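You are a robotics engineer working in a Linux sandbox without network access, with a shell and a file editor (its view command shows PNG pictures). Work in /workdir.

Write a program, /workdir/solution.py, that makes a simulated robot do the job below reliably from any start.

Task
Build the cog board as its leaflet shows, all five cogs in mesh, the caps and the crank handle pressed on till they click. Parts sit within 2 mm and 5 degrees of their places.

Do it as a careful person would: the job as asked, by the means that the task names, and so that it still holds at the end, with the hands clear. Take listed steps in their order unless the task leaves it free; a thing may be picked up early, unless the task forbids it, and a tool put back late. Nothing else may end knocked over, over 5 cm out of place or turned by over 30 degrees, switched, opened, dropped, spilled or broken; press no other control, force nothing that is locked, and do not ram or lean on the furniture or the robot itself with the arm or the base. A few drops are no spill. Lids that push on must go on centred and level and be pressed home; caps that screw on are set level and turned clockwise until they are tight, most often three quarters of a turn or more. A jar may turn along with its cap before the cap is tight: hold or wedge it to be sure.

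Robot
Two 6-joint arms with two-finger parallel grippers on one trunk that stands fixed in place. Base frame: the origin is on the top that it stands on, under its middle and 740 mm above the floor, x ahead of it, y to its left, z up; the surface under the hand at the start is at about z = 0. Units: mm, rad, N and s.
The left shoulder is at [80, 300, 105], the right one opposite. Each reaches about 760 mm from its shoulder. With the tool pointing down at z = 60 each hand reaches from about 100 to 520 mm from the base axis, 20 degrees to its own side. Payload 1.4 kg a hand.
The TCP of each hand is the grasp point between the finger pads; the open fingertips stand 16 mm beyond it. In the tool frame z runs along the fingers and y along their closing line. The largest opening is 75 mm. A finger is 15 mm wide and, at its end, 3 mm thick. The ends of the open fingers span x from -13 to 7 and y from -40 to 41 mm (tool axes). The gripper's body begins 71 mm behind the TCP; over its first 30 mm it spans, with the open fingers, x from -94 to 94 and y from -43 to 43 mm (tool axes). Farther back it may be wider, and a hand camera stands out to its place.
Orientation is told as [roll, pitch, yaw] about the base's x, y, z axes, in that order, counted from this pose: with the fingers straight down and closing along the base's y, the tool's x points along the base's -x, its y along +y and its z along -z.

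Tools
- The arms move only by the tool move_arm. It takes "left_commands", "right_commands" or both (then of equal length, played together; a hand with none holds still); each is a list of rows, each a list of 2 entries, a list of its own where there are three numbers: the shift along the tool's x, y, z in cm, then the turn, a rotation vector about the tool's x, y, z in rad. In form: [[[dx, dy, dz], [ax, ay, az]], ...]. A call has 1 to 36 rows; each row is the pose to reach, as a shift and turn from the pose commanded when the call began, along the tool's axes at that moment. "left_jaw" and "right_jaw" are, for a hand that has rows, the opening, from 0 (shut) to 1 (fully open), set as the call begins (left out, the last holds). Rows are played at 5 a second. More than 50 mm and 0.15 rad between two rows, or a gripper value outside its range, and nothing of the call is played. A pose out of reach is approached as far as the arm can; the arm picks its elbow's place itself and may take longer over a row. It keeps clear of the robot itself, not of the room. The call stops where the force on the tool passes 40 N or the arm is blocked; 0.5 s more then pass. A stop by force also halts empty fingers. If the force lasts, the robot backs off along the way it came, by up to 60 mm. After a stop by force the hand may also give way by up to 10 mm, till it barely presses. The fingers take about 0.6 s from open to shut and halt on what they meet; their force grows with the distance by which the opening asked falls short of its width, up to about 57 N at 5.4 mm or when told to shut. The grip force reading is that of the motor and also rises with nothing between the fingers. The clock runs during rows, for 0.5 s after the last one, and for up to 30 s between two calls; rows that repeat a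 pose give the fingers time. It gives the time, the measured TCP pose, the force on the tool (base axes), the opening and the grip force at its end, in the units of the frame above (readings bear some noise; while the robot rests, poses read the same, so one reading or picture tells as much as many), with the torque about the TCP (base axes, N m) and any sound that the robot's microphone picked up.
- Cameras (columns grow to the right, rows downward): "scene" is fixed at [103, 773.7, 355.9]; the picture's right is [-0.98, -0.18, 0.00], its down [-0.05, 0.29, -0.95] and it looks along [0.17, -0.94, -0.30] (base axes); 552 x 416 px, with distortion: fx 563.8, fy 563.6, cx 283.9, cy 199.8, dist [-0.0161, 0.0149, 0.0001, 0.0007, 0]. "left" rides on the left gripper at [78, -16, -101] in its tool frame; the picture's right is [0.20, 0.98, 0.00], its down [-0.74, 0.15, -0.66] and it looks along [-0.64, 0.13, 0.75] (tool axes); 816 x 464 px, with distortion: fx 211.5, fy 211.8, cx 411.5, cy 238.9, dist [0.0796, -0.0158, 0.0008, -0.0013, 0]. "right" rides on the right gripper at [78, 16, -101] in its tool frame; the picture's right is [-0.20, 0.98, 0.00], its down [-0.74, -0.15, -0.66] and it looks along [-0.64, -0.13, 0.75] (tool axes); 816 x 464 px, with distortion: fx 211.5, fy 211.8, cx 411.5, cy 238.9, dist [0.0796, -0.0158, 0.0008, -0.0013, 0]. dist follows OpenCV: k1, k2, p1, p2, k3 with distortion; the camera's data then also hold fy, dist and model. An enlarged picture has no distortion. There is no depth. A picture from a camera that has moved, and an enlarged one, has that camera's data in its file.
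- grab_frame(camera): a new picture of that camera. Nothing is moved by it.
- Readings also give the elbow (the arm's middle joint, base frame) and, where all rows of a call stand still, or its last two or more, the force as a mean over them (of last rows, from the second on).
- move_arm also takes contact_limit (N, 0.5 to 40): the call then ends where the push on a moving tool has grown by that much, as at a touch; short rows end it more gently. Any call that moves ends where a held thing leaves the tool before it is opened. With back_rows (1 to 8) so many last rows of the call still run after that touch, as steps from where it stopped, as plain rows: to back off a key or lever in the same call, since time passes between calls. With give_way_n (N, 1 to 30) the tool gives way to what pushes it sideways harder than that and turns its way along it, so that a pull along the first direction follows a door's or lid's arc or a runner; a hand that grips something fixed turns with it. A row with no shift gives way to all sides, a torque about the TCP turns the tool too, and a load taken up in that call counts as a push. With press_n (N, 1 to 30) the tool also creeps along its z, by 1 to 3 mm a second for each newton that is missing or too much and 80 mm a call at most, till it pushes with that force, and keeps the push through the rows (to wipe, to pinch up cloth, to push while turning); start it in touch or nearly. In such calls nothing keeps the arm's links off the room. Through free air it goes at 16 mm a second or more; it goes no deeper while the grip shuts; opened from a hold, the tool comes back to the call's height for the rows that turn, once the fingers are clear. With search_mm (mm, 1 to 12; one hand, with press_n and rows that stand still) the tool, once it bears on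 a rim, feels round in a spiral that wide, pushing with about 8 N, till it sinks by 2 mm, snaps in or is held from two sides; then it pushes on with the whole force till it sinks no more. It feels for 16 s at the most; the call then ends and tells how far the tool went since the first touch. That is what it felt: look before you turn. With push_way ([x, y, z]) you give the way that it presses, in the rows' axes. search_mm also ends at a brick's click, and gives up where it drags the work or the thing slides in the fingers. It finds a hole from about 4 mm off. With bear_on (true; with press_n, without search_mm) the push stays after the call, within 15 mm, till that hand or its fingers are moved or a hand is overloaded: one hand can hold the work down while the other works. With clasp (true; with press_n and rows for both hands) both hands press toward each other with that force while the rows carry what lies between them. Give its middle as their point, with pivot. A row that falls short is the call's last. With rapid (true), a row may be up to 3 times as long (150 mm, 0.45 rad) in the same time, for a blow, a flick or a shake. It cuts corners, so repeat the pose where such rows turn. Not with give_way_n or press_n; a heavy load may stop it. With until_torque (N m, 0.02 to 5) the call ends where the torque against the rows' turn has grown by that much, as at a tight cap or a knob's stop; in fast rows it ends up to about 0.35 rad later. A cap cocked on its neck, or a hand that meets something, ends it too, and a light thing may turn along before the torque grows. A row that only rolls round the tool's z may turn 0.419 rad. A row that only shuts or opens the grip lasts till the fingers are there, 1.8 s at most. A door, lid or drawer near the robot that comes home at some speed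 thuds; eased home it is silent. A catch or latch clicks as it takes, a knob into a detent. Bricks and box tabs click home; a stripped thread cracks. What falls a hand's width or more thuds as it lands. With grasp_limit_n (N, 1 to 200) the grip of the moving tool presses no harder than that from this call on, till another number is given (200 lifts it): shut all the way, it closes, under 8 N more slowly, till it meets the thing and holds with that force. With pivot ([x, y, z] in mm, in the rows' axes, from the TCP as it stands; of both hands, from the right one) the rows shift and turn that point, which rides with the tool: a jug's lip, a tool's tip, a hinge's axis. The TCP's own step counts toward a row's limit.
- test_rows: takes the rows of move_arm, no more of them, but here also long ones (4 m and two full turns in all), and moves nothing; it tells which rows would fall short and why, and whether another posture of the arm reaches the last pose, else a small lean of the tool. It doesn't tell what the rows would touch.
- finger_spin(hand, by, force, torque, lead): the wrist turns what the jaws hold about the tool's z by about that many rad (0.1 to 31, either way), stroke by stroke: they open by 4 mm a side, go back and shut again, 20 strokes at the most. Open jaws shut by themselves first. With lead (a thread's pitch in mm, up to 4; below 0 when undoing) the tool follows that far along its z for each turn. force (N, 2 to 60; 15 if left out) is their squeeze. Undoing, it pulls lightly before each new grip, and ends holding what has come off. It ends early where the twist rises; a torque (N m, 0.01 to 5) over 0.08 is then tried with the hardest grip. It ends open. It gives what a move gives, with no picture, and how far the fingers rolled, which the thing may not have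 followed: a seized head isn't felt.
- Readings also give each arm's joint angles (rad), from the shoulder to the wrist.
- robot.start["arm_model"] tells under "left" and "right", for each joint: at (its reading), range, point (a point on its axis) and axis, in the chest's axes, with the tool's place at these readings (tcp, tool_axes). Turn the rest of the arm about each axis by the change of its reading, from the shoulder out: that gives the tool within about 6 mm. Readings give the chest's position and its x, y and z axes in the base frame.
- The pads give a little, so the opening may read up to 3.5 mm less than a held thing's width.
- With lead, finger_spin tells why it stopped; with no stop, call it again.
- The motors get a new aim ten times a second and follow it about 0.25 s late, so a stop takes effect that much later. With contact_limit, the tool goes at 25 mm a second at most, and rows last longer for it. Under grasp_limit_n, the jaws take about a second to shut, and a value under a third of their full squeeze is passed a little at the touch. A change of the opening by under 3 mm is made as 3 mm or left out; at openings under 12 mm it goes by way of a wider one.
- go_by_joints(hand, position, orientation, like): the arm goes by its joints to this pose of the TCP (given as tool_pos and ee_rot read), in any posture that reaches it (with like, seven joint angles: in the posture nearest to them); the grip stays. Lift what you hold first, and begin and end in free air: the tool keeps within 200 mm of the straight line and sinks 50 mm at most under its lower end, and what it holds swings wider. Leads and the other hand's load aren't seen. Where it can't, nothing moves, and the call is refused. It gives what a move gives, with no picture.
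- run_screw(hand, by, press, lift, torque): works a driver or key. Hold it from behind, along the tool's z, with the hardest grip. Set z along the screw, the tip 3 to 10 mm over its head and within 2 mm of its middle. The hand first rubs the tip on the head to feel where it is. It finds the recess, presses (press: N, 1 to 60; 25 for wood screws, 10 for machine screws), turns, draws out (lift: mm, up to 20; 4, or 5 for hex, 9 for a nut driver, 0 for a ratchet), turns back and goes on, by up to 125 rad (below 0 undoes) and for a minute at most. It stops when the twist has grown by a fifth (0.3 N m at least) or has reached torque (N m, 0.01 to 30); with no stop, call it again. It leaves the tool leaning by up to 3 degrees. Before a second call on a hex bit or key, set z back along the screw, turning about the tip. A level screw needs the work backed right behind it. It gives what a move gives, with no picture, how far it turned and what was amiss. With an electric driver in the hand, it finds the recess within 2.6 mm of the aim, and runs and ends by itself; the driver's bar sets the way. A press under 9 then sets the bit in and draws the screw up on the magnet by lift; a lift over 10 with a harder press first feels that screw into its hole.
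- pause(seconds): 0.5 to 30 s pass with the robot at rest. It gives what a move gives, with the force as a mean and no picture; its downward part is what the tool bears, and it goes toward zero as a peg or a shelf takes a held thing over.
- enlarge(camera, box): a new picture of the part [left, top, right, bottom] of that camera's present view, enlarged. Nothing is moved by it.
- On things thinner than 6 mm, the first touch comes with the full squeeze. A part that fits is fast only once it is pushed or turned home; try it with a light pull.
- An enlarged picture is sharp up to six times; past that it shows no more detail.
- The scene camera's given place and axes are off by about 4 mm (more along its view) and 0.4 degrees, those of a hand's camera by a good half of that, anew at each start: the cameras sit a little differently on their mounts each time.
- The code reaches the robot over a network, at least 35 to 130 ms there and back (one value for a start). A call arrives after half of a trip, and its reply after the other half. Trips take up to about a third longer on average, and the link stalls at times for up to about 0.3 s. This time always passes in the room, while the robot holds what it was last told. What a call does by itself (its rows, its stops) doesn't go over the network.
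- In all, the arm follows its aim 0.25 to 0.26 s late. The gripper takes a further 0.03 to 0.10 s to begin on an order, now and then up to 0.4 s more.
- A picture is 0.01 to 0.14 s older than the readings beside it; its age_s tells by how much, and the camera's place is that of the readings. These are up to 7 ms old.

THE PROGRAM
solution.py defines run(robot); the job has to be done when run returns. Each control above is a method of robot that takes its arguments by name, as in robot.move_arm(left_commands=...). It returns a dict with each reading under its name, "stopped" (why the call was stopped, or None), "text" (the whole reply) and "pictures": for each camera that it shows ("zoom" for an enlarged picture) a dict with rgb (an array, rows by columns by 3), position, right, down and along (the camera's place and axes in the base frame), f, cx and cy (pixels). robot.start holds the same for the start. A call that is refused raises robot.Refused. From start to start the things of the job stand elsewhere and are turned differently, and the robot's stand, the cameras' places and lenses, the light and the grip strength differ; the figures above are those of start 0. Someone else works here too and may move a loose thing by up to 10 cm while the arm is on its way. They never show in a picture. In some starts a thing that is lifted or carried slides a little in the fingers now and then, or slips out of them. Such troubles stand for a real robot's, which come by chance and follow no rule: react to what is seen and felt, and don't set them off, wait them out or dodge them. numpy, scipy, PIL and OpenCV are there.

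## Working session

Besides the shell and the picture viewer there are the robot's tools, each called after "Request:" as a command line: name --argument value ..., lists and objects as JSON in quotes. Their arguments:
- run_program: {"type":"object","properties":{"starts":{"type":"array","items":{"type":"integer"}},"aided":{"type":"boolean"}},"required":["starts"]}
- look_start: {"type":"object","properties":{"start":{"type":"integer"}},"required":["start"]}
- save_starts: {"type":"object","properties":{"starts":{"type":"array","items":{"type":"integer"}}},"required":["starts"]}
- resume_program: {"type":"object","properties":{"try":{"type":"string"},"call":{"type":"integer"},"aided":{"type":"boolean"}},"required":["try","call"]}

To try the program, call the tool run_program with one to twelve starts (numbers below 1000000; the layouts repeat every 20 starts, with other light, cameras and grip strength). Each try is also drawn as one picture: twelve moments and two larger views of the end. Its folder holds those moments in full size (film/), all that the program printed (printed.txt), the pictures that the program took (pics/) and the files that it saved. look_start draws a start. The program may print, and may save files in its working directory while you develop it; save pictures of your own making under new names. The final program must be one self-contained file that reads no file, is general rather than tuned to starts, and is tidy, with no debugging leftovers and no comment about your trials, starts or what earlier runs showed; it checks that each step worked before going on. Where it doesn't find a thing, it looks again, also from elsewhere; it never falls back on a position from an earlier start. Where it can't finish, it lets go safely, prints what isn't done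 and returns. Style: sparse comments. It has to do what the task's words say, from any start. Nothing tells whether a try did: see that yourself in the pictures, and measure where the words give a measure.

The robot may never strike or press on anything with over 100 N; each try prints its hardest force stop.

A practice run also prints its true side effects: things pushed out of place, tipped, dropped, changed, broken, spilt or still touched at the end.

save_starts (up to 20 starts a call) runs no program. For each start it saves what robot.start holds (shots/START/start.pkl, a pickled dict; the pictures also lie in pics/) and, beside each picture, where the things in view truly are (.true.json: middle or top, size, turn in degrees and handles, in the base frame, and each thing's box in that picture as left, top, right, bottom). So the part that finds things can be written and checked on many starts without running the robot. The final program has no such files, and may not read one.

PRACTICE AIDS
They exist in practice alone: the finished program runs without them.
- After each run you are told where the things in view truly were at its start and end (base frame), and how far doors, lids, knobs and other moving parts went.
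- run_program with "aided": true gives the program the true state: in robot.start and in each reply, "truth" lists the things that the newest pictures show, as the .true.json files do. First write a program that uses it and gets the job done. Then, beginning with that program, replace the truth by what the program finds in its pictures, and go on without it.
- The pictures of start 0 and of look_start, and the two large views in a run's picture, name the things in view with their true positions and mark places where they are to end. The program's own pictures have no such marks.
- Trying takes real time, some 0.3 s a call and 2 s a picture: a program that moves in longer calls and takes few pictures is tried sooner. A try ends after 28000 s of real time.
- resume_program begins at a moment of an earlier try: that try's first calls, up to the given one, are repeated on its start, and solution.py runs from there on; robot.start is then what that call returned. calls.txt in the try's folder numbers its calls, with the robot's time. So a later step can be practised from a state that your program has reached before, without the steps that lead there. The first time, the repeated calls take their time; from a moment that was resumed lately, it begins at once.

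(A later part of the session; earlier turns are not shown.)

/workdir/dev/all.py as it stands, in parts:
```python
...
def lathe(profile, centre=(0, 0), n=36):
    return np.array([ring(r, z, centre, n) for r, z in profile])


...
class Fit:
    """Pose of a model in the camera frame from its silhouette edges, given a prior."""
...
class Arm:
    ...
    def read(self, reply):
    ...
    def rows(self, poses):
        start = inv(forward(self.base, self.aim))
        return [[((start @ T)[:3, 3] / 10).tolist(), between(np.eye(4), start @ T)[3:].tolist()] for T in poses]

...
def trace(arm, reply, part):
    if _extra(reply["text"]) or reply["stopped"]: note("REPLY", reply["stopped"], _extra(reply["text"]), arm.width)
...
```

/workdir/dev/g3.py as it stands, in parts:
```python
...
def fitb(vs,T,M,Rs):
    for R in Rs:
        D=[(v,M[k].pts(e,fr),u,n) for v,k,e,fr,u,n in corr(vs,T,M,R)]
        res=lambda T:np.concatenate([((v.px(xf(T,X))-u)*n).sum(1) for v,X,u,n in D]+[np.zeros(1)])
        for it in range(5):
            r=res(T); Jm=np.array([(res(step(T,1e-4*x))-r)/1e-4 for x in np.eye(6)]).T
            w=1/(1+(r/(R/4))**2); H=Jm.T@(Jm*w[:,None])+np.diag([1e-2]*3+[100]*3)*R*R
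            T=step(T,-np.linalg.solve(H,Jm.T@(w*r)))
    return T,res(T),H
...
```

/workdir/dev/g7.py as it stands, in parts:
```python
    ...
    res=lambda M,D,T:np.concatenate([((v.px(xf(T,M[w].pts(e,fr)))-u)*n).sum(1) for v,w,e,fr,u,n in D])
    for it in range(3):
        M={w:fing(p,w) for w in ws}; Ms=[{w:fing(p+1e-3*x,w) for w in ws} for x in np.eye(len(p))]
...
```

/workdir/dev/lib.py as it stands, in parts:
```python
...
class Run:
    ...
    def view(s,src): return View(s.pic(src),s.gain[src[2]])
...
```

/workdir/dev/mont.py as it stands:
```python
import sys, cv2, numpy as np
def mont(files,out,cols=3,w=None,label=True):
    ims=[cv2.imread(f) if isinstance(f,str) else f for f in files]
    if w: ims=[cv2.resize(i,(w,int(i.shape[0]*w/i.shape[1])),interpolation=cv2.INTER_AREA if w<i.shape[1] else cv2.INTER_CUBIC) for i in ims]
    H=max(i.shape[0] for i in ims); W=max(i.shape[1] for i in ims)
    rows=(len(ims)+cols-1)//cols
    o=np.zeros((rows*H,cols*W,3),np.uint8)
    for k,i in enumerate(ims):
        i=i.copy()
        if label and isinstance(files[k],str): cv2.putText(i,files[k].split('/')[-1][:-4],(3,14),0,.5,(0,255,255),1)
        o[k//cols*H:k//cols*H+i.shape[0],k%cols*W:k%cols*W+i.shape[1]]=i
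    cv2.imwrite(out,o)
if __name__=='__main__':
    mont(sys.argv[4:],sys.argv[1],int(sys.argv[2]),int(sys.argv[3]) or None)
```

```bash
cd /workdir/dev && python3 - <<'EOF'
s=open('shape.py').read()
s=s.replace("bias=0,biasz=0)","bias=0,biasz=0,nr=3.3,nx=26.4,ny=0,nz=23.2,nch=1.2)")
s=s.replace("    if what=='white':","    if what=='pin': return [lathe([(p.nr,p.cz1),(p.nr,p.nz-p.nch),(p.nr-p.nch,p.nz)],(p.nx,p.ny),20)]\n    if what=='white':")
s=s.replace("['board','strip','white','purple']","['board','strip','white','purple','pin']")
s=s.replace("""c['c']['colours'][0]),ce)""","""c['c']['colours'][0]),ce)
                if c['c']['colours'][0]=='red': add(rows(*cache['pin'],views,S,c['c']['blockers'],'wood'),ce)""")
s=s.replace("""f['blockers'],f['colours'][0]))""","""f['blockers'],f['colours'][0]))
            if f['colours'][0]=='red' and f['by']!='see_thing': add(rows(*cache['pin'],views,T,f['blockers'],'wood'))""")
s=s.replace("for it in range(3)","for it in range(5)").replace("max(2,1.2*v.f","max(2,(1.2 if colour!='wood' else 2)*v.f")
open('shape.py','w').write(s)
EOF
time python3 shape.py 012_start2 012_start7 012_start8; cd ..; R=runs/012_start8;  python3 dev/mont.py /tmp/m.png 2 816 $(ls $R/d*.jpg | tail -8 | sed -n '1p;2p;6p;8p')
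```

```text
252
0 0.22812988543306684 110546
1 0.16958927020132952 110910
2 0.16968150328679135 111014
3 0.1707173240139617 111077
4 0.1701553770654665 111013
hx 74.88(-0.05±0.04)  hy 165.11(+0.15±0.08)  z0 2.88(-0.09±0.31)  fil 3.11(-0.04±0.07)  sx 65.08(-0.04±0.04)  sy 7.44(-0.06±0.02)  sc 152.53(+0.04±0.08)  sz 24.63(+0.03±0.07)  sf 1.11(-0.07±0.08)  sx0 0.14(-0.05±0.03)  pr 5.02(+0.02±0.02)  pch 1.19(+0.30±0.63)  sh 48.61(+0.33±0.63)  sr 3.36(+0.01±0.02)  st 57.68(+0.09±0.15)  sch 1.72(+0.11±0.15)  cz0 -0.39(-0.05±0.16)  cz1 10.58(-0.05±0.15)  hr 10.98(-0.03±0.05)  hz 25.03(-0.10±0.18)  hch 0.24(-0.13±0.16)  ded 6.08(-0.01±0.03)  wr 3.36(+0.01±0.01)  rm 0.26(-0.03±0.03)  wm 3.13(+0.01±0.01)  add 4.41(+0.02±0.03)  wt 1.09(+0.01±0.01)  kr 10.05(+0.02±0.02)  kz0 -0.11(-0.05±0.30)  ks 12.37(-0.04±0.29)  kt 5.95(-0.00±0.14)  kz 16.55(-0.02±0.31)  h0 7.60(+0.04±0.04)  h1 12.42(-0.38±0.44)  h2 9.01(+0.01±0.05)  h3 23.71(-0.69±0.43)  h4 41.73(+0.53±0.33)  h5 6.00(-0.20±0.16)  h6 46.01(+0.01±0.35)  hz0 0.02(+0.02±0.26)  bias -0.12(-0.05±0.02)  biasz -0.16(-0.04±0.04)  nr 3.39(+0.09±0.03)  nx 26.43(+0.03±0.05)  ny 0.13(+0.13±0.04)  nz 22.52(-0.68±0.72)  nch 1.88(+0.68±0.72)
real	1m10.538s
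user	1m16.067s
sys	0m1.621s
```

View /tmp/m.png

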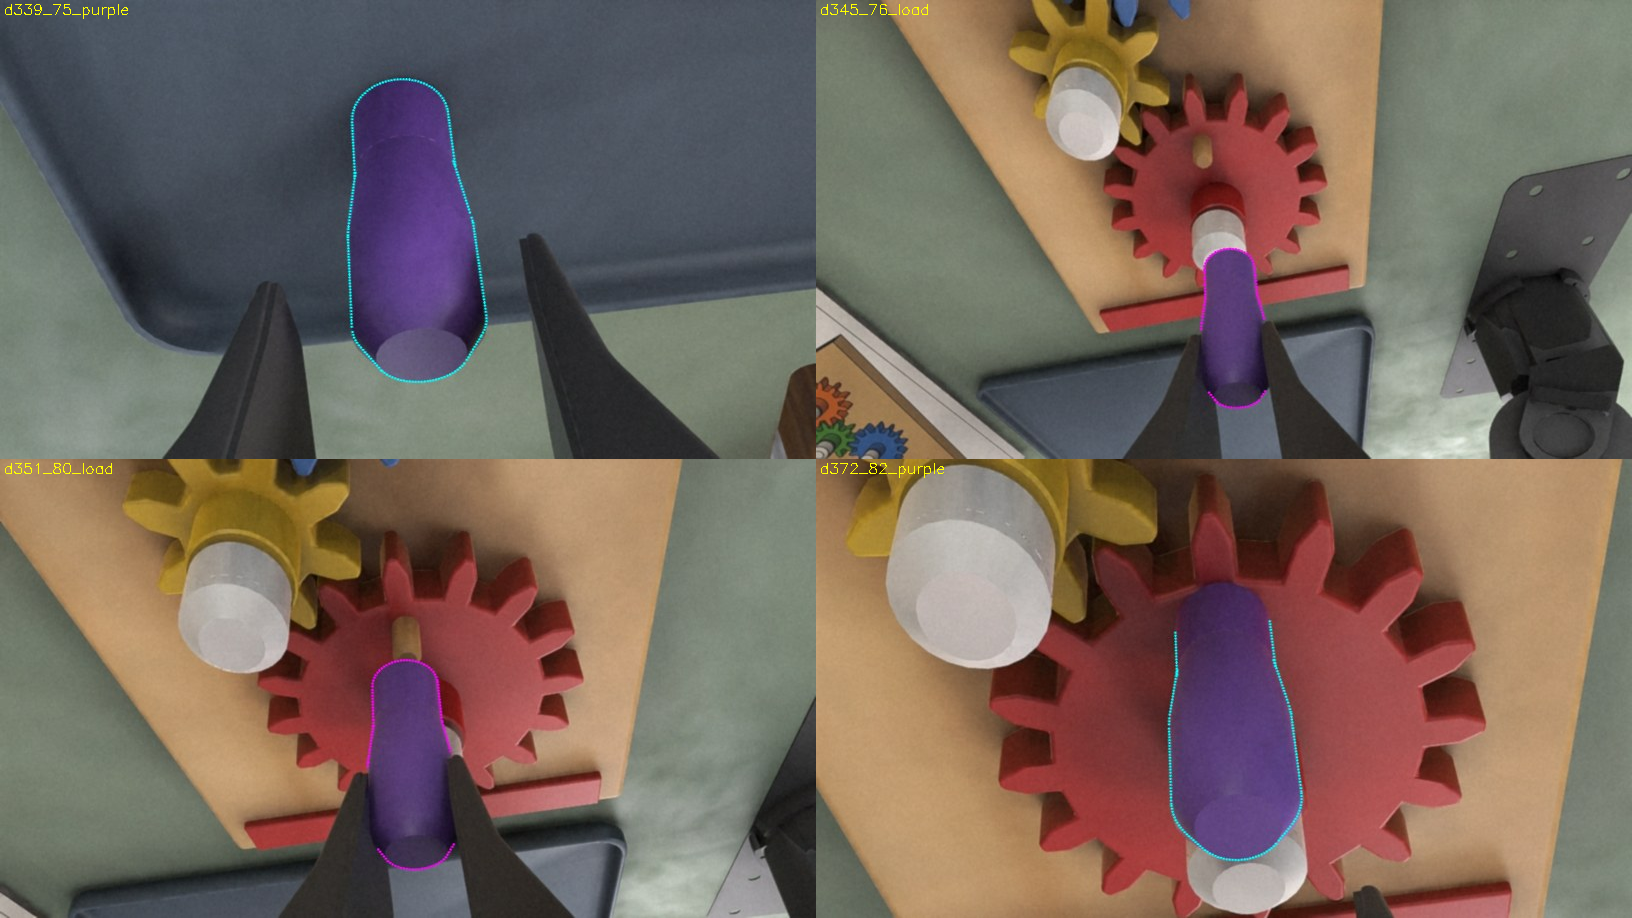

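```bash
cd /workdir/dev && cat > t5.py <<'EOF'
from lib import *
for d in ['012_start16','012_start2','012_start7','012_start8','010']:
    r=Run(d)
    for f in r.fits:
        if f['who']=='fit_board' and f['reaches'][0]>20 and f['n']<30:
            views=[r.view(v) for v in f['views']]; s=''
            for reaches in ((28,20,14,10,6,3.5,2,1.2,.8),(50,40,28,20,14,10,6,3.5,2,1.2,.8),(70,50,50,40,28,20,14,10,6,3.5,2,1.2,.8)):
                fit=Fit(views,BOARD,f['prior'],f['cov'],f['blockers'],reaches); s+=' | %s/%s s%.1f sd%.1f'%(fit.agree,fit.seen,fit.surprise,np.sqrt(np.trace(fit.covariance[:3,:3])))
            print(d,f['n'],s)
EOF
python3 t5.py
```

```text
Traceback (most recent call last):
  File "/workdir/dev/t5.py", line 8, in <module>
    fit=Fit(views,BOARD,f['prior'],f['cov'],f['blockers'],reaches); s+=' | %s/%s s%.1f sd%.1f'%(fit.agree,fit.seen,fit.surprise,np.sqrt(np.trace(fit.covariance[:3,:3])))
  File "/workdir/dev/all.py", line 1591, in _fi
    if _D["save"]: _D["fits"].append(dict(n=_D["n"], who=f.f_code.co_name, by=f.f_back.f_code.co_name, views=[v.src for v in views], colours=[c for _, c in layers], meshes=[m.__dict__ for m, _ in layers], prior=prior, cov=covariance, blockers=blockers, reaches=reaches, kw=k, pose=s.pose, quality=s.quality))
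                                                                              ^^^^^^^^^^^^^^^
AttributeError: 'NoneType' object has no attribute 'f_code'
```

```bash
cd /workdir && wc -l src/*.py && cat src/a_geom.py && cat src/b_vision.py
```

```text
  115 src/a_geom.py
  447 src/b_vision.py
  296 src/c_arm.py
  255 src/d_eyes.py
  452 src/e_job.py
   43 src/z_debug.py
 1608 total
"""Builds the cog board: five cogs in mesh, five caps and the crank handle."""
import cv2
import numpy as np
from scipy.spatial import ConvexHull
from scipy.spatial.transform import Rotation

PI = np.pi
DOWN = np.diag([-1.0, 1.0, -1.0])
norm = np.linalg.norm


# ---------------------------------------------------------------- poses

def rot(v):
    return cv2.Rodrigues(np.array(v, float))[0]


def rotvec(R):
    return cv2.Rodrigues(np.ascontiguousarray(R[:3, :3]))[0].ravel()


def pose(p=(0, 0, 0), R=None):
    T = np.eye(4)
    T[:3, 3] = p
    if R is not None:
        T[:3, :3] = R
    return T


def spin(yaw, p=(0, 0, 0)):
    return pose(p, rot([0, 0, yaw]))


def inv(T):
    return pose(-T[:3, :3].T @ T[:3, 3], T[:3, :3].T)


def apply(T, X):
    return np.asarray(X, float) @ T[:3, :3].T + T[:3, 3]


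def nudge(T, d):
    return pose(T[:3, 3] + d[:3], rot(d[3:]) @ T[:3, :3])


def between(A, B):
    """The shift and turn d with nudge(A, d) == B."""
    turn = Rotation.from_matrix(B[:3, :3] @ A[:3, :3].T).as_rotvec()
    return np.r_[B[:3, 3] - A[:3, 3], turn]


def raised(T, h):
    return pose([0, 0, h]) @ T


def heading(T):
    return np.arctan2(T[1, 0], T[0, 0])


def lean(T):
    return np.arccos(np.clip(T[2, 2], -1, 1))


def wrap(a, period=2 * PI):
    return (a + period / 2) % period - period / 2


def tool_pose(p, yaw, tilt=0.0):
    """Fingers down at p; a positive tilt points them away from the camera."""
    return pose(p, rot([0, 0, yaw]) @ rot([0, -tilt, 0]) @ DOWN)


# ---------------------------------------------------------------- arm geometry

LINKS = [([0, 0, 0], 2), ([19.5, 0, 0], 1), ([0, 0, 264], 1),
         ([-59.9, 0, 245.35], 1), ([-0.26, 0, 73.7], 0), ([0, 0, 0], 2)]
FLANGE = pose([-44.05, 0, -166.4], DOWN)
LOW = np.array([-2.5, -1.5, 0.08, -1.5, -1.5, -2.02])
HIGH = np.array([2.5, 2.0, 3.0, 1.5, 1.5, 2.02])


def forward(base, q, frames=False):
    T, chain = pose(base), []
    for j, (shift, axis) in enumerate(LINKS):
        turn = rot(np.eye(3)[axis] * q[j])
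        T = T @ pose(shift, rot([0, -PI, 0]) @ turn if j == 4 else turn)
        chain.append(T)
    T = T @ FLANGE
    return (T, chain) if frames else T


def jacobian(base, q):
    T, chain = forward(base, q, True)
    axes = np.array([F[:3, link[1]] for F, link in zip(chain, LINKS)])
    arms = T[:3, 3] - np.array([F[:3, 3] for F in chain])
    return np.vstack([np.cross(axes, arms).T, axes.T])


def inverse(base, T):
    """Joint angles for a tool pose (elbow up), or None out of reach."""
    W = T @ inv(FLANGE)
    x, y, z = W[:3, 3] - base
    swing = np.arctan2(y, x)
    R = rot([0, 0, -swing]) @ W[:3, :3]
    pitch = np.arctan2(R[0, 2], R[2, 2])
    x, _, z = np.array([np.hypot(x, y) - 19.5, 0, z]) + rot([0, pitch, 0]) @ LINKS[4][0]
    upper, fore = 264.0, np.hypot(59.9, 245.35)
    cosine = (x * x + z * z - upper ** 2 - fore ** 2) / (2 * upper * fore)
    if abs(cosine) > 0.995:
        return None
    bend = np.arccos(cosine)
    shoulder = np.arctan2(x, z) - np.arctan2(fore * np.sin(bend), upper + fore * cosine)
    elbow = bend + np.arctan2(59.9, 245.35)
    return np.array([swing, shoulder, elbow, wrap(pitch + PI - shoulder - elbow),
                     -np.arcsin(R[1, 2]), np.arctan2(R[1, 0], R[1, 1])])


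# ---------------------------------------------------------------- shapes

def ring(r, z, centre=(0, 0), n=36):
    a = np.arange(n) * 2 * PI / n
    return np.c_[centre[0] + r * np.cos(a), centre[1] + r * np.sin(a), np.full(n, float(z))]


def lathe(profile, centre=(0, 0), n=36):
    return np.array([ring(r, z, centre, n) for r, z in profile])


def slab(half_x, half_y, z0, z1, fillet, y=0.0):
    rings = []
    for a in np.array([0, 1, 2, 2, 3, 4]) * PI / 4:
        r = max(fillet * np.sin(a), 0.01)
        z = (z0 + fillet if len(rings) < 3 else z1 - fillet) - fillet * np.cos(a)
        edge = []
        for k, signs in enumerate([(1, 1), (-1, 1), (-1, -1), (1, -1)]):
            t = PI / 2 * (k + np.arange(4) / 3)
            edge += list(np.multiply(signs, [half_x - fillet, half_y - fillet]) + r * np.c_[np.cos(t), np.sin(t)])
        edge = np.array(edge) + [0, y]
        ahead = np.roll(edge, -1, 0)
        points = [p + (q - p) * s for k, (p, q) in enumerate(zip(edge, ahead))
                  for s in (np.arange(16) / 16 if k % 4 == 3 else [0])]
        rings.append(np.c_[points, np.full(len(points), z)])
    return np.array(rings)


def gear(teeth):
    pitch = 2.5 * teeth
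    root = pitch - 6.1
    flank = [(np.sqrt(root ** 2 - 3.35 ** 2), 3.35), (pitch + 0.3, 3.12), (pitch + 4.4, 1.08)]
    tooth = [(x, -y, 0) for x, y in flank] + [(x, y, 0) for x, y in flank[::-1]]
    tooth.append((root * np.cos(PI / teeth), root * np.sin(PI / teeth), 0))
    edge = np.vstack([apply(spin(2 * PI * k / teeth), tooth) for k in range(teeth)])
    return np.array([edge - [0, 0, 0.3], edge + [0, 0, DISC]])


def hull(points):
    planes = ConvexHull(np.reshape(points, (-1, 3))).equations
    return np.unique(planes.round(4), axis=0)


class Mesh:
    """Closed solids, each given as a stack of rings."""

    def __init__(self, *solids):
        points, quads, edges, normals, spots, self.lids = [], [], [], [], [], []
        first = face = 0
        for solid in solids:
            m, n, _ = solid.shape
            flat = solid.reshape(-1, 3)
            index = first + np.arange(m * n).reshape(m, n)
            ahead = np.roll(index, -1, 1)
            quad = np.stack([index[:-1], ahead[:-1], ahead[1:], index[1:]], -1).reshape(-1, 4)
            corner = flat[quad - first]
            normals += [np.cross(corner[:, 2] - corner[:, 0], corner[:, 3] - corner[:, 1]), [[0, 0, -1], [0, 0, 1]]]
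            spots += [corner.mean(1), [solid[0, 0], solid[-1, 0]]]
            side = face + np.arange((m - 1) * n).reshape(m - 1, n)
            face += side.size + 2
            tier = np.vstack([np.full(n, face - 2), side, np.full(n, face - 1)])
            edges += [np.stack([index, ahead, tier[1:], tier[:-1]], -1).reshape(-1, 4),
                      np.stack([index[:-1], index[1:], np.roll(side, 1, 1), side], -1).reshape(-1, 4)]
            points.append(flat)
            quads.append(quad)
            self.lids += [index[0], index[-1]]
            first += m * n
        self.points, self.quads, self.edges, self.normals, self.spots = map(
            np.vstack, (points, quads, edges, normals, spots))

    def mask(self, view, T):
        out = np.zeros(view.valid.shape, np.uint8)
        X = apply(T, self.points)
        u = np.round(np.clip(view.pixels(X), -5000, 5000) * 16).astype(np.int32)
        ahead = X[:, 2] > 10
        for quad in u[self.quads[ahead[self.quads].all(1)]]:
            cv2.fillConvexPoly(out, quad, 1, 8, 4)
        for lid in self.lids:
            if ahead[lid].sum() > 2:
                cv2.fillPoly(out, [u[lid[ahead[lid]]]], 1, 8, 4)
        return out

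    def outline(self, view, T):
        """Model points along the silhouette, with their pixels and outward normals."""
        front = ((inv(T)[:3, 3] - self.spots) * self.normals).sum(1) > 0
        X = apply(T, self.points)
        u = view.pixels(X)
        e = self.edges[front[self.edges[:, 2]] != front[self.edges[:, 3]]]
        e = e[(X[e[:, :2], 2] > 20).all(1) & (view.inside(u[e[:, :2]], -300)).all(1)]
        along = u[e[:, 1]] - u[e[:, 0]]
        length = norm(along, axis=1) + 1e-9
        run = np.r_[0, np.cumsum(length)]
        marks = np.arange(1.5, run[-1], 3.0)
        k = np.searchsorted(run, marks) - 1
        share = ((marks - run[k]) / length[k])[:, None]
        P = self.points[e[k, 0]] * (1 - share) + self.points[e[k, 1]] * share
        n = along[k, ::-1] * [-1, 1] * (np.where(front[e[k, 2]], 1, -1) / length[k])[:, None]
        u = view.pixels(apply(T, P))
        keep = view.inside(u, 5) & (pick(view.valid, u) > 0)
        if keep.any():
            own = self.mask(view, T)
            keep &= (pick(own, u + 2 * n) == 0) & (pick(own, u + 4 * n) == 0)
        return P[keep], u[keep], n[keep]


class Kind:
    """A sort of part: its looks, its bulk and where the fingertips take it."""

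    def __init__(self, name, colour, mesh, bulk, width, tips, teeth=0):
        self.name, self.colour, self.width, self.tips, self.teeth = name, colour, width, tips, teeth
        self.mesh, self.bulk = mesh, bulk
        self.layers = [(mesh, colour)]
        self.hulls = [hull(lathe([(r, z0), (r, z1)], (x, 0), 12)) for x, r, z0, z1 in bulk]
        self.radius = max(b[1] for b in bulk)
        self.height = max(b[3] for b in bulk)


def cog(colour, teeth, pin=False):
    solids = [gear(teeth), lathe([(11, DISC), (11, 24.8), (10.6, 25.2)])]
    bulk = [(0, 2.5 * teeth + 4.5, 0, 12), (0, 11.3, 12, 26)] + [(CRANK, 3.6, 12, PIN_TOP)] * pin
    return Kind(colour + " cog", colour, Mesh(*solids), bulk, 22.0, 14.0, teeth)


def fingers(width):
    solids = []
    for side in (1, -1):
        rings = []
        for z, front, back, thick, inner in FINGER:
            P = np.array([(front, inner, z), (front, inner + thick, z),
                          (back, inner + min(thick, 4), z), (back, inner, z)])
            P[:, 1] = side * (P[:, 1] + width / 2)
            rings.append(P[::side])
        solids.append(np.array(rings))
    return solids


def hand_hulls(width):
    return [(PALM_HULL, np.eye(4))] + [(planes, pose([0, side * width / 2, 0]))
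                                       for side, planes in FINGER_HULLS]


TIP = 15.3
FINGER = [(-62, 6.6, -87, 24, 3), (-45, 6.57, -58.4, 18.4, 2.96),
          (-11.75, 6.37, -29.2, 6.93, 0.73), (14.85, 6.36, -5.15, 3.08, -0.17)]
FINGER_HULLS = [(side, hull(solid[k:k + 2])) for side, solid in zip((1, -1), fingers(0)) for k in range(3)]
PALM_HULL = hull([(x, y, z) for x in (-96, 25) for y in (-52, 52) for z in (-200, -60)])

DISC, CRANK, PIN_TOP = 10.7, 26.4, 23.2
BOARD_TOP, SHOULDER, STUD_TOP = 21.0, 48.3, 57.6
BOARD_HALF = np.array([75.0, 165.0])
PEG = [(5, BOARD_TOP), (5, 47.4), (4.2, SHOULDER), (3.35, SHOULDER + 0.01), (3.35, 56), (1.75, STUD_TOP)]
PEG_MESH = Mesh(lathe(PEG, n=20))
BOARD = [(Mesh(slab(*BOARD_HALF, 3, BOARD_TOP, 3.1)), "board"),
         (Mesh(slab(65.1, 7.5, 20, 24.6, 1.2, 152.5)), "red")]
COGS = [cog("red", 16, True), cog("yellow", 8), cog("blue", 14), cog("green", 10), cog("orange", 12)]
CAP = Kind("cap", "white", Mesh(lathe([(10, 0), (10, 12.45), (6, 16.6)])), [(0, 10, 0, 16.5)], 20.0, 3.0)
HANDLE = Kind("handle", "purple", Mesh(lathe([(7.56, 0), (7.56, 12.8), (9, 24.4), (9, 41.2), (6.2, 46)])),
              [(0, 9, 0, 46)], 18.0, 27.0)
KINDS = COGS + [CAP, HANDLE]
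LINKS_BETWEEN_PEGS = [2.5 * (a.teeth + b.teeth) + 1 for a, b in zip(COGS, COGS[1:])]


# ---------------------------------------------------------------- pictures

# hue, hue tolerance, least and most saturation, least value
COLOURS = {"wood": (34, 15, 0.25, 0.72, 0.25), "red": (358, 14, 0.5, 1, 0.14),
           "yellow": (50, 10, 0.6, 1, 0.2), "blue": (213, 14, 0.55, 1, 0.2),
           "green": (110, 28, 0.42, 1, 0.12), "orange": (21, 10, 0.68, 1, 0.2),
           "purple": (275, 25, 0.35, 1, 0.1), "dark": (0, 200, -1, 0.2, -1)}


def pick(image, u):
    return image[np.clip(np.rint(u[..., 1]).astype(int), 0, image.shape[0] - 1),
                 np.clip(np.rint(u[..., 0]).astype(int), 0, image.shape[1] - 1)]


def white_balance(picture):
    """Gains that make the gripper's body, always in view, a neutral grey."""
    image = cv2.GaussianBlur(picture["rgb"].astype(np.float32), (0, 0), 1.5)
    grey = np.median(image[370:450, 350:460].reshape(-1, 3), 0) + 1e-3
    return (grey.mean() / grey * (52 / grey.mean()) ** 0.6).astype(np.float32)


def camera_pose(picture):
    axes = np.c_[picture["right"], picture["down"], picture["along"]]
    return pose(picture["position"], Rotation.from_matrix(axes).as_matrix())


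class View:
    """An undistorted, colour-balanced picture."""

    def __init__(self, picture, gain):
        self.f, self.centre = picture["f"], np.array([picture["cx"], picture["cy"]]) - 0.5
        rgb = picture["rgb"]
        self.size = np.array(rgb.shape[1::-1])
        self.valid = np.ones(rgb.shape[:2], np.uint8)
        if "dist" in picture:
            K = [np.array([[self.f, 0, self.centre[0]], [0, fy, self.centre[1]], [0, 0, 1]])
                 for fy in (picture["fy"], self.f)]
            maps = cv2.initUndistortRectifyMap(K[0], np.array(picture["dist"]), None, K[1],
                                               rgb.shape[1::-1], cv2.CV_32FC1)
            rgb = cv2.remap(rgb, *maps, cv2.INTER_CUBIC)
            y, x = np.indices(rgb.shape[:2])
            near = np.hypot(x - self.centre[0], y - self.centre[1]) < 1.85 * self.f
            self.valid = (near & self.inside(np.dstack(maps), 2)).astype(np.uint8)
        self.image = cv2.GaussianBlur(rgb.astype(np.float32), (0, 0), 0.7) * gain
        self.hsv = cv2.split(cv2.cvtColor(self.image / 255, cv2.COLOR_RGB2HSV))
        self.masks = {}

    def pixels(self, X):
        return X[..., :2] / np.maximum(X[..., 2:], 1e-3) * self.f + self.centre

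    def ray(self, u):
        return np.r_[(u - self.centre) / self.f, 1]

    def inside(self, u, margin):
        return ((u >= margin) & (u < self.size - margin)).all(-1)

    def mask(self, colour):
        if colour not in self.masks:
            h, s, v = self.hsv
            if colour == "board":
                found = self.mask("wood") + self.mask("red") > 0
            elif colour == "white":
                r, g, b = cv2.split(self.image)
                found = (s < 0.17) & (v > 0.4) & (r + b > 1.87 * g)
            else:
                hue, spread, low, high, value = COLOURS[colour]
                found = (np.abs((h - hue + 180) % 360 - 180) < spread) & (s > low) & (s <= high) & (v > value)
                if colour == "dark":
                    found &= v < 0.38
            self.masks[colour] = (found & (self.valid > 0)).astype(np.float32)
        return self.masks[colour]

    def edges(self, u, n, reach, colour, lenient=False):
        """Offsets along n to the nearest edge of that colour, and which were found."""
        t = np.arange(-reach - 3, reach + 3.01, 0.5)
        grid = (u[:, None] + n[:, None] * t[:, None]).astype(np.float32)

        def across(image):
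            return cv2.remap(image, grid[..., 0], grid[..., 1], cv2.INTER_LINEAR, borderMode=cv2.BORDER_REPLICATE)

        line, t = across(self.image), t[6:-6]
        slope = norm(line[:, 7:-5] - line[:, 5:-7], axis=2)
        own = across(self.mask(colour or "wood"))
        if colour:
            drop = np.clip(own[:, 1:-11] - own[:, 11:-1], 0, 1)
            score = np.minimum(slope, 25) * np.maximum(drop, 0.45 * lenient) + 0.02 * slope * (drop > 0.4)
        else:
            score = slope * own[:, 2:-10] * 0.7
        peak = np.zeros(slope.shape, bool)
        peak[:, 1:-1] = (slope[:, 1:-1] >= slope[:, :-2]) & (slope[:, 1:-1] > slope[:, 2:])
        score = score * peak * np.exp(-0.7 * (t / reach) ** 2)
        i, k = np.arange(len(u)), np.clip(score.argmax(1), 1, len(t) - 2)
        a, b, c = slope[i, k - 1], slope[i, k], slope[i, k + 1]
        offset = t[k] + 0.25 * np.clip((a - c) / np.minimum(a - 2 * b + c, -1e-6), -1, 1)
        return offset, (score[i, k] > 2.5) & (pick(self.valid, u + n * (offset[:, None] + 3)) > 0)


def hidden(X, blockers, margin):
    """Which points (camera frame) lie behind any of the convex blockers."""
    out = np.zeros(len(X), bool)
    for planes, T in blockers:
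        normals = planes[:, :3] @ T[:3, :3].T
        room = margin + normals @ T[:3, 3] - planes[:, 3]
        rate = X @ normals.T
        with np.errstate(divide="ignore", invalid="ignore"):
            t = room / rate
        enter = np.where(rate < 0, t, 0).max(1)
        leave = np.where(rate > 0, t, 1).min(1)
        out |= enter < np.minimum(leave, 1)
    return out


class Fit:
    """Pose of a model in the camera frame from its silhouette edges, given a prior."""

    def __init__(self, views, layers, prior, covariance, blockers, reaches, start=None, margin=1.0):
        self.pose = prior if start is None else start
        belief = np.linalg.inv(covariance)
        for reach in reaches:
            matches, seen = self.match(views, layers, blockers, reach, margin)
            P, u, n, f, layer = matches
            for _ in range(3):
                X = apply(self.pose, P)
                miss = ((X[:, :2] / X[:, 2:] - u) * n).sum(1) * X[:, 2]
                pull = np.c_[n, -(X[:, :2] * n).sum(1) / X[:, 2]]
                J = np.c_[pull, np.cross(X - self.pose[:3, 3], pull)]
                pixel = X[:, 2] / f
                scale = np.maximum(reach / 4, 0.35 * pixel)
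                weight = 1 / (1 + (miss / scale) ** 2) / ((0.6 * pixel) ** 2 + 0.04 + (reach / 3) ** 2)
                self.information = J.T @ (J * weight[:, None])
                self.pose = nudge(self.pose, -np.linalg.solve(
                    self.information + belief, J.T @ (weight * miss) + belief @ between(prior, self.pose)))
        agree = np.abs(miss) < 0.3 + 0.6 * pixel
        self.seen = seen
        self.agree = np.bincount(layer[agree], minlength=len(layers))
        self.quality = self.agree.sum() / (seen.sum() + 5)
        self.covariance = np.linalg.inv(self.information + belief)
        shift = between(prior, self.pose)
        self.surprise = np.sqrt(shift @ belief @ shift)

    def match(self, views, layers, blockers, reach, margin):
        found, seen = [np.zeros((0, 9))], np.zeros(len(layers), int)
        for view in views:
            for k, (mesh, colour) in enumerate(layers):
                if colour is None and reach > 2.5:
                    continue
                P, u, n = mesh.outline(view, self.pose)
                X = apply(self.pose, P)
                free = ~hidden(X, blockers, margin)
                if not free.any():
                    continue
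                P, u, n = P[free], u[free], n[free]
                span = np.clip(reach * view.f / np.median(X[free, 2]), 1.5, 45)
                offset, ok = view.edges(u, n, span, colour, reach < 2.2)
                u = (u + n * offset[:, None] - view.centre) / view.f
                found.append(np.c_[P, u, n, np.full(len(P), view.f), np.full(len(P), k)][ok])
                seen[k] += len(P)
        found = np.vstack(found)
        return (found[:, :3], found[:, 3:5], found[:, 5:7], found[:, 7], found[:, 8].astype(int)), seen


# ---------------------------------------------------------------- finding things

def spread(T, sigma):
    """Covariance of a pose whose uncertainties are given along the axes of T."""
    A = np.kron(np.eye(2), T[:3, :3]) * sigma
    return A @ A.T


def hand_mask(view, tool, width):
    palm = np.array([[(25, -52, z), (25, 52, z), (-96, 52, z), (-96, -52, z)] for z in (-125, -60)], float)
    return cv2.dilate(Mesh(palm, *fingers(width)).mask(view, tool), np.ones((5, 5), np.uint8))


def guess_board(view, camera, covered):
    """Rough poses of the board, from a top view of the wood-coloured area."""
    cell = 5.0
    x, y = np.mgrid[0:620:cell, -650:650:cell]
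    X = apply(inv(camera), np.dstack([x, y, np.full(x.shape, 17.0)]))
    u = view.pixels(X)
    known = (X[..., 2] > 0) & view.inside(u, 0) & (pick(view.valid, u) > 0) & (pick(covered, u) == 0)
    wood, red = (pick(view.mask(colour), u) * known for colour in ("wood", "red"))
    parts = sum(pick(view.mask(kind.colour), u) for kind in KINDS) > 0
    other = (known & ~parts & (wood == 0)).astype(np.float32)
    offsets = np.dstack(np.mgrid[-42:43, -42:43]) * cell
    found = []
    for yaw in np.arange(60) * PI / 30:
        p = offsets @ rot([0, 0, yaw])[:2, :2]
        out = (np.abs(p) - BOARD_HALF).max(2)
        inside, rim = out < 0, (out > 5) & (out < 25)
        strip = (np.abs(p[..., 0]) < 68) & (np.abs(p[..., 1] - 153) < 12)
        score = sum(cv2.filter2D(image, -1, kernel.astype(np.float32), borderType=cv2.BORDER_CONSTANT)
                    for image, kernel in ((wood, inside - 2.0 * rim - strip), (other, 0.5 * rim - inside), (red, 3 * strip)))
        k = score.argmax()
        found.append((score.flat[k], spin(yaw, [x.flat[k], y.flat[k], 0])))
    score, best = max(found, key=lambda f: f[0])
    return [best, best @ spin(PI)] if score > 400 else []


def find_pegs(shots):
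    """The five pegs in the board's frame, from (view, board pose, covered pixels) triples."""
    x, y = np.mgrid[-55:55:0.6, -150:140:0.6]
    spots = np.dstack([x, y, np.zeros(x.shape)])
    total, count = np.zeros(x.shape), np.zeros(x.shape)
    marks = [(a, r, z) for a in (90, -90) for r, z in ((5, 25), (5, 31), (5, 37), (5, 43), (5, 47), (3.3, 55))]
    marks += [(a, 3.3, 56.3) for a in (-45, 0, 45)] + [(a, 5, BOARD_TOP) for a in (135, 180, 225)]
    for view, T, covered in shots:
        away = (spots - inv(T)[:3, 3]) * [1, 1, 0]
        away /= norm(away, axis=2, keepdims=True)
        image = np.log(view.image + 20)
        slope = np.sqrt((cv2.Sobel(image, -1, 1, 0) ** 2 + cv2.Sobel(image, -1, 0, 1) ** 2).sum(2)) / 8
        slope = slope / (slope + 0.05)
        scale = view.f / T[2, 3]
        ridge = cv2.GaussianBlur(slope, (0, 0), max(0.2 * scale, 0.4)) - cv2.GaussianBlur(slope, (0, 0), max(scale, 2))
        usable = cv2.erode((view.mask("wood") + view.mask("orange") > 0) & (1 - covered), np.ones((5, 5), np.uint8))
        for angle, r, z in marks:
            u = view.pixels(apply(T, spots + away @ rot([0, 0, np.radians(angle)]).T * r + [0, 0, z])).astype(np.float32)
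            ok = view.inside(u, 3) & (pick(usable, u) > 0)
            total += ok * cv2.remap(ridge, u[..., 0], u[..., 1], cv2.INTER_LINEAR)
            count += ok
    score = (total / (count + 10)).astype(np.float32)
    peaks = np.flatnonzero(score == cv2.dilate(score, np.ones((5, 5), np.uint8)))
    peaks = peaks[np.argsort(-score.flat[peaks])[:120]]
    places, worth = np.c_[x.flat[peaks], y.flat[peaks]], score.flat[peaks]
    step = places[:, None] - places
    chains, value = [[k] for k in range(len(peaks))], worth
    for link in LINKS_BETWEEN_PEGS:
        options = value[:, None] - 0.003 * (norm(step, axis=2) - link) ** 2 - 9 * (step[..., 1] < 10)
        chains = [chains[j] + [k] for k, j in enumerate(options.argmax(0))]
        value = options.max(0) + worth
    return places[chains[value.argmax()]]


def overlap(a, b):
    return (a & b).sum() / max((a | b).sum(), 1)


def centroid(mask):
    m = cv2.moments(mask.astype(np.uint8), True)
    return np.array([m["m10"], m["m01"]]) / max(m["m00"], 1)


def lay_on(view, camera, u, height):
    """Where a pixel's ray meets a level plane."""
    ray = camera[:3, :3] @ view.ray(u)
    return camera[:3, 3] + ray * (height - camera[2, 3]) / min(ray[2], -1e-3)


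def find_parts(view, camera, covered, kind, ground):
    """(score, pose) of each patch of colour that has the outline of such a part standing upright."""
    clear = (view.valid > 0) & (covered == 0)
    colour = ((view.mask(kind.colour) > 0) & clear).astype(np.uint8)
    colour = cv2.morphologyEx(colour, cv2.MORPH_CLOSE, np.ones((3, 3), np.uint8))
    n, labels, stats, middles = cv2.connectedComponentsWithStats(colour)
    found = []
    for k in np.flatnonzero(stats[1:, 4] > 25) + 1:
        middle = 0.45 * kind.height
        p = lay_on(view, camera, middles[k], middle)
        p = lay_on(view, camera, middles[k], middle + ground(p)) - [0, 0, middle]
        size = stats[k, 4] * (apply(inv(camera), p)[2] / view.f) ** 2 / (4 * kind.radius * max(kind.radius, middle))
        if not (0 < p[0] < 580 and abs(p[1]) < 720 and 0.15 < size < 3):
            continue
        patch, tries = labels == k, []
        for turn in range(6 if kind.teeth else 1):
            for _ in range(1 if turn else 3):
                T = spin(turn * PI / 3 / max(kind.teeth, 1), p)
                whole = kind.mesh.mask(view, inv(camera) @ T) > 0
                shown = whole & clear
                if shown.any():
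                    p = p + lay_on(view, camera, middles[k], p[2] + middle) - lay_on(view, camera, centroid(shown), p[2] + middle)
            tries.append((overlap(shown, patch) * min(0.3 + shown.sum() / (whole.sum() + 1), 1), T))
        score, T = max(tries, key=lambda t: t[0])
        if score > 0.45:
            found.append((score, T))
    return found


def turn_to_pin(view, T):
    """The red cog's pose turned by whole teeth so that its x axis runs through the pin."""
    turns = [T @ spin(k * PI / 8) for k in range(16)]
    probe = [(CRANK + dx, dy, z) for dx in (-1.5, 1.5) for dy in (-1.5, 1.5) for z in (16, 19, 22)]
    wood = [pick(view.mask("wood"), view.pixels(apply(turn, probe))).mean() for turn in turns]
    return turns[int(np.argmax(wood))] if max(wood) > 0.45 else None
```

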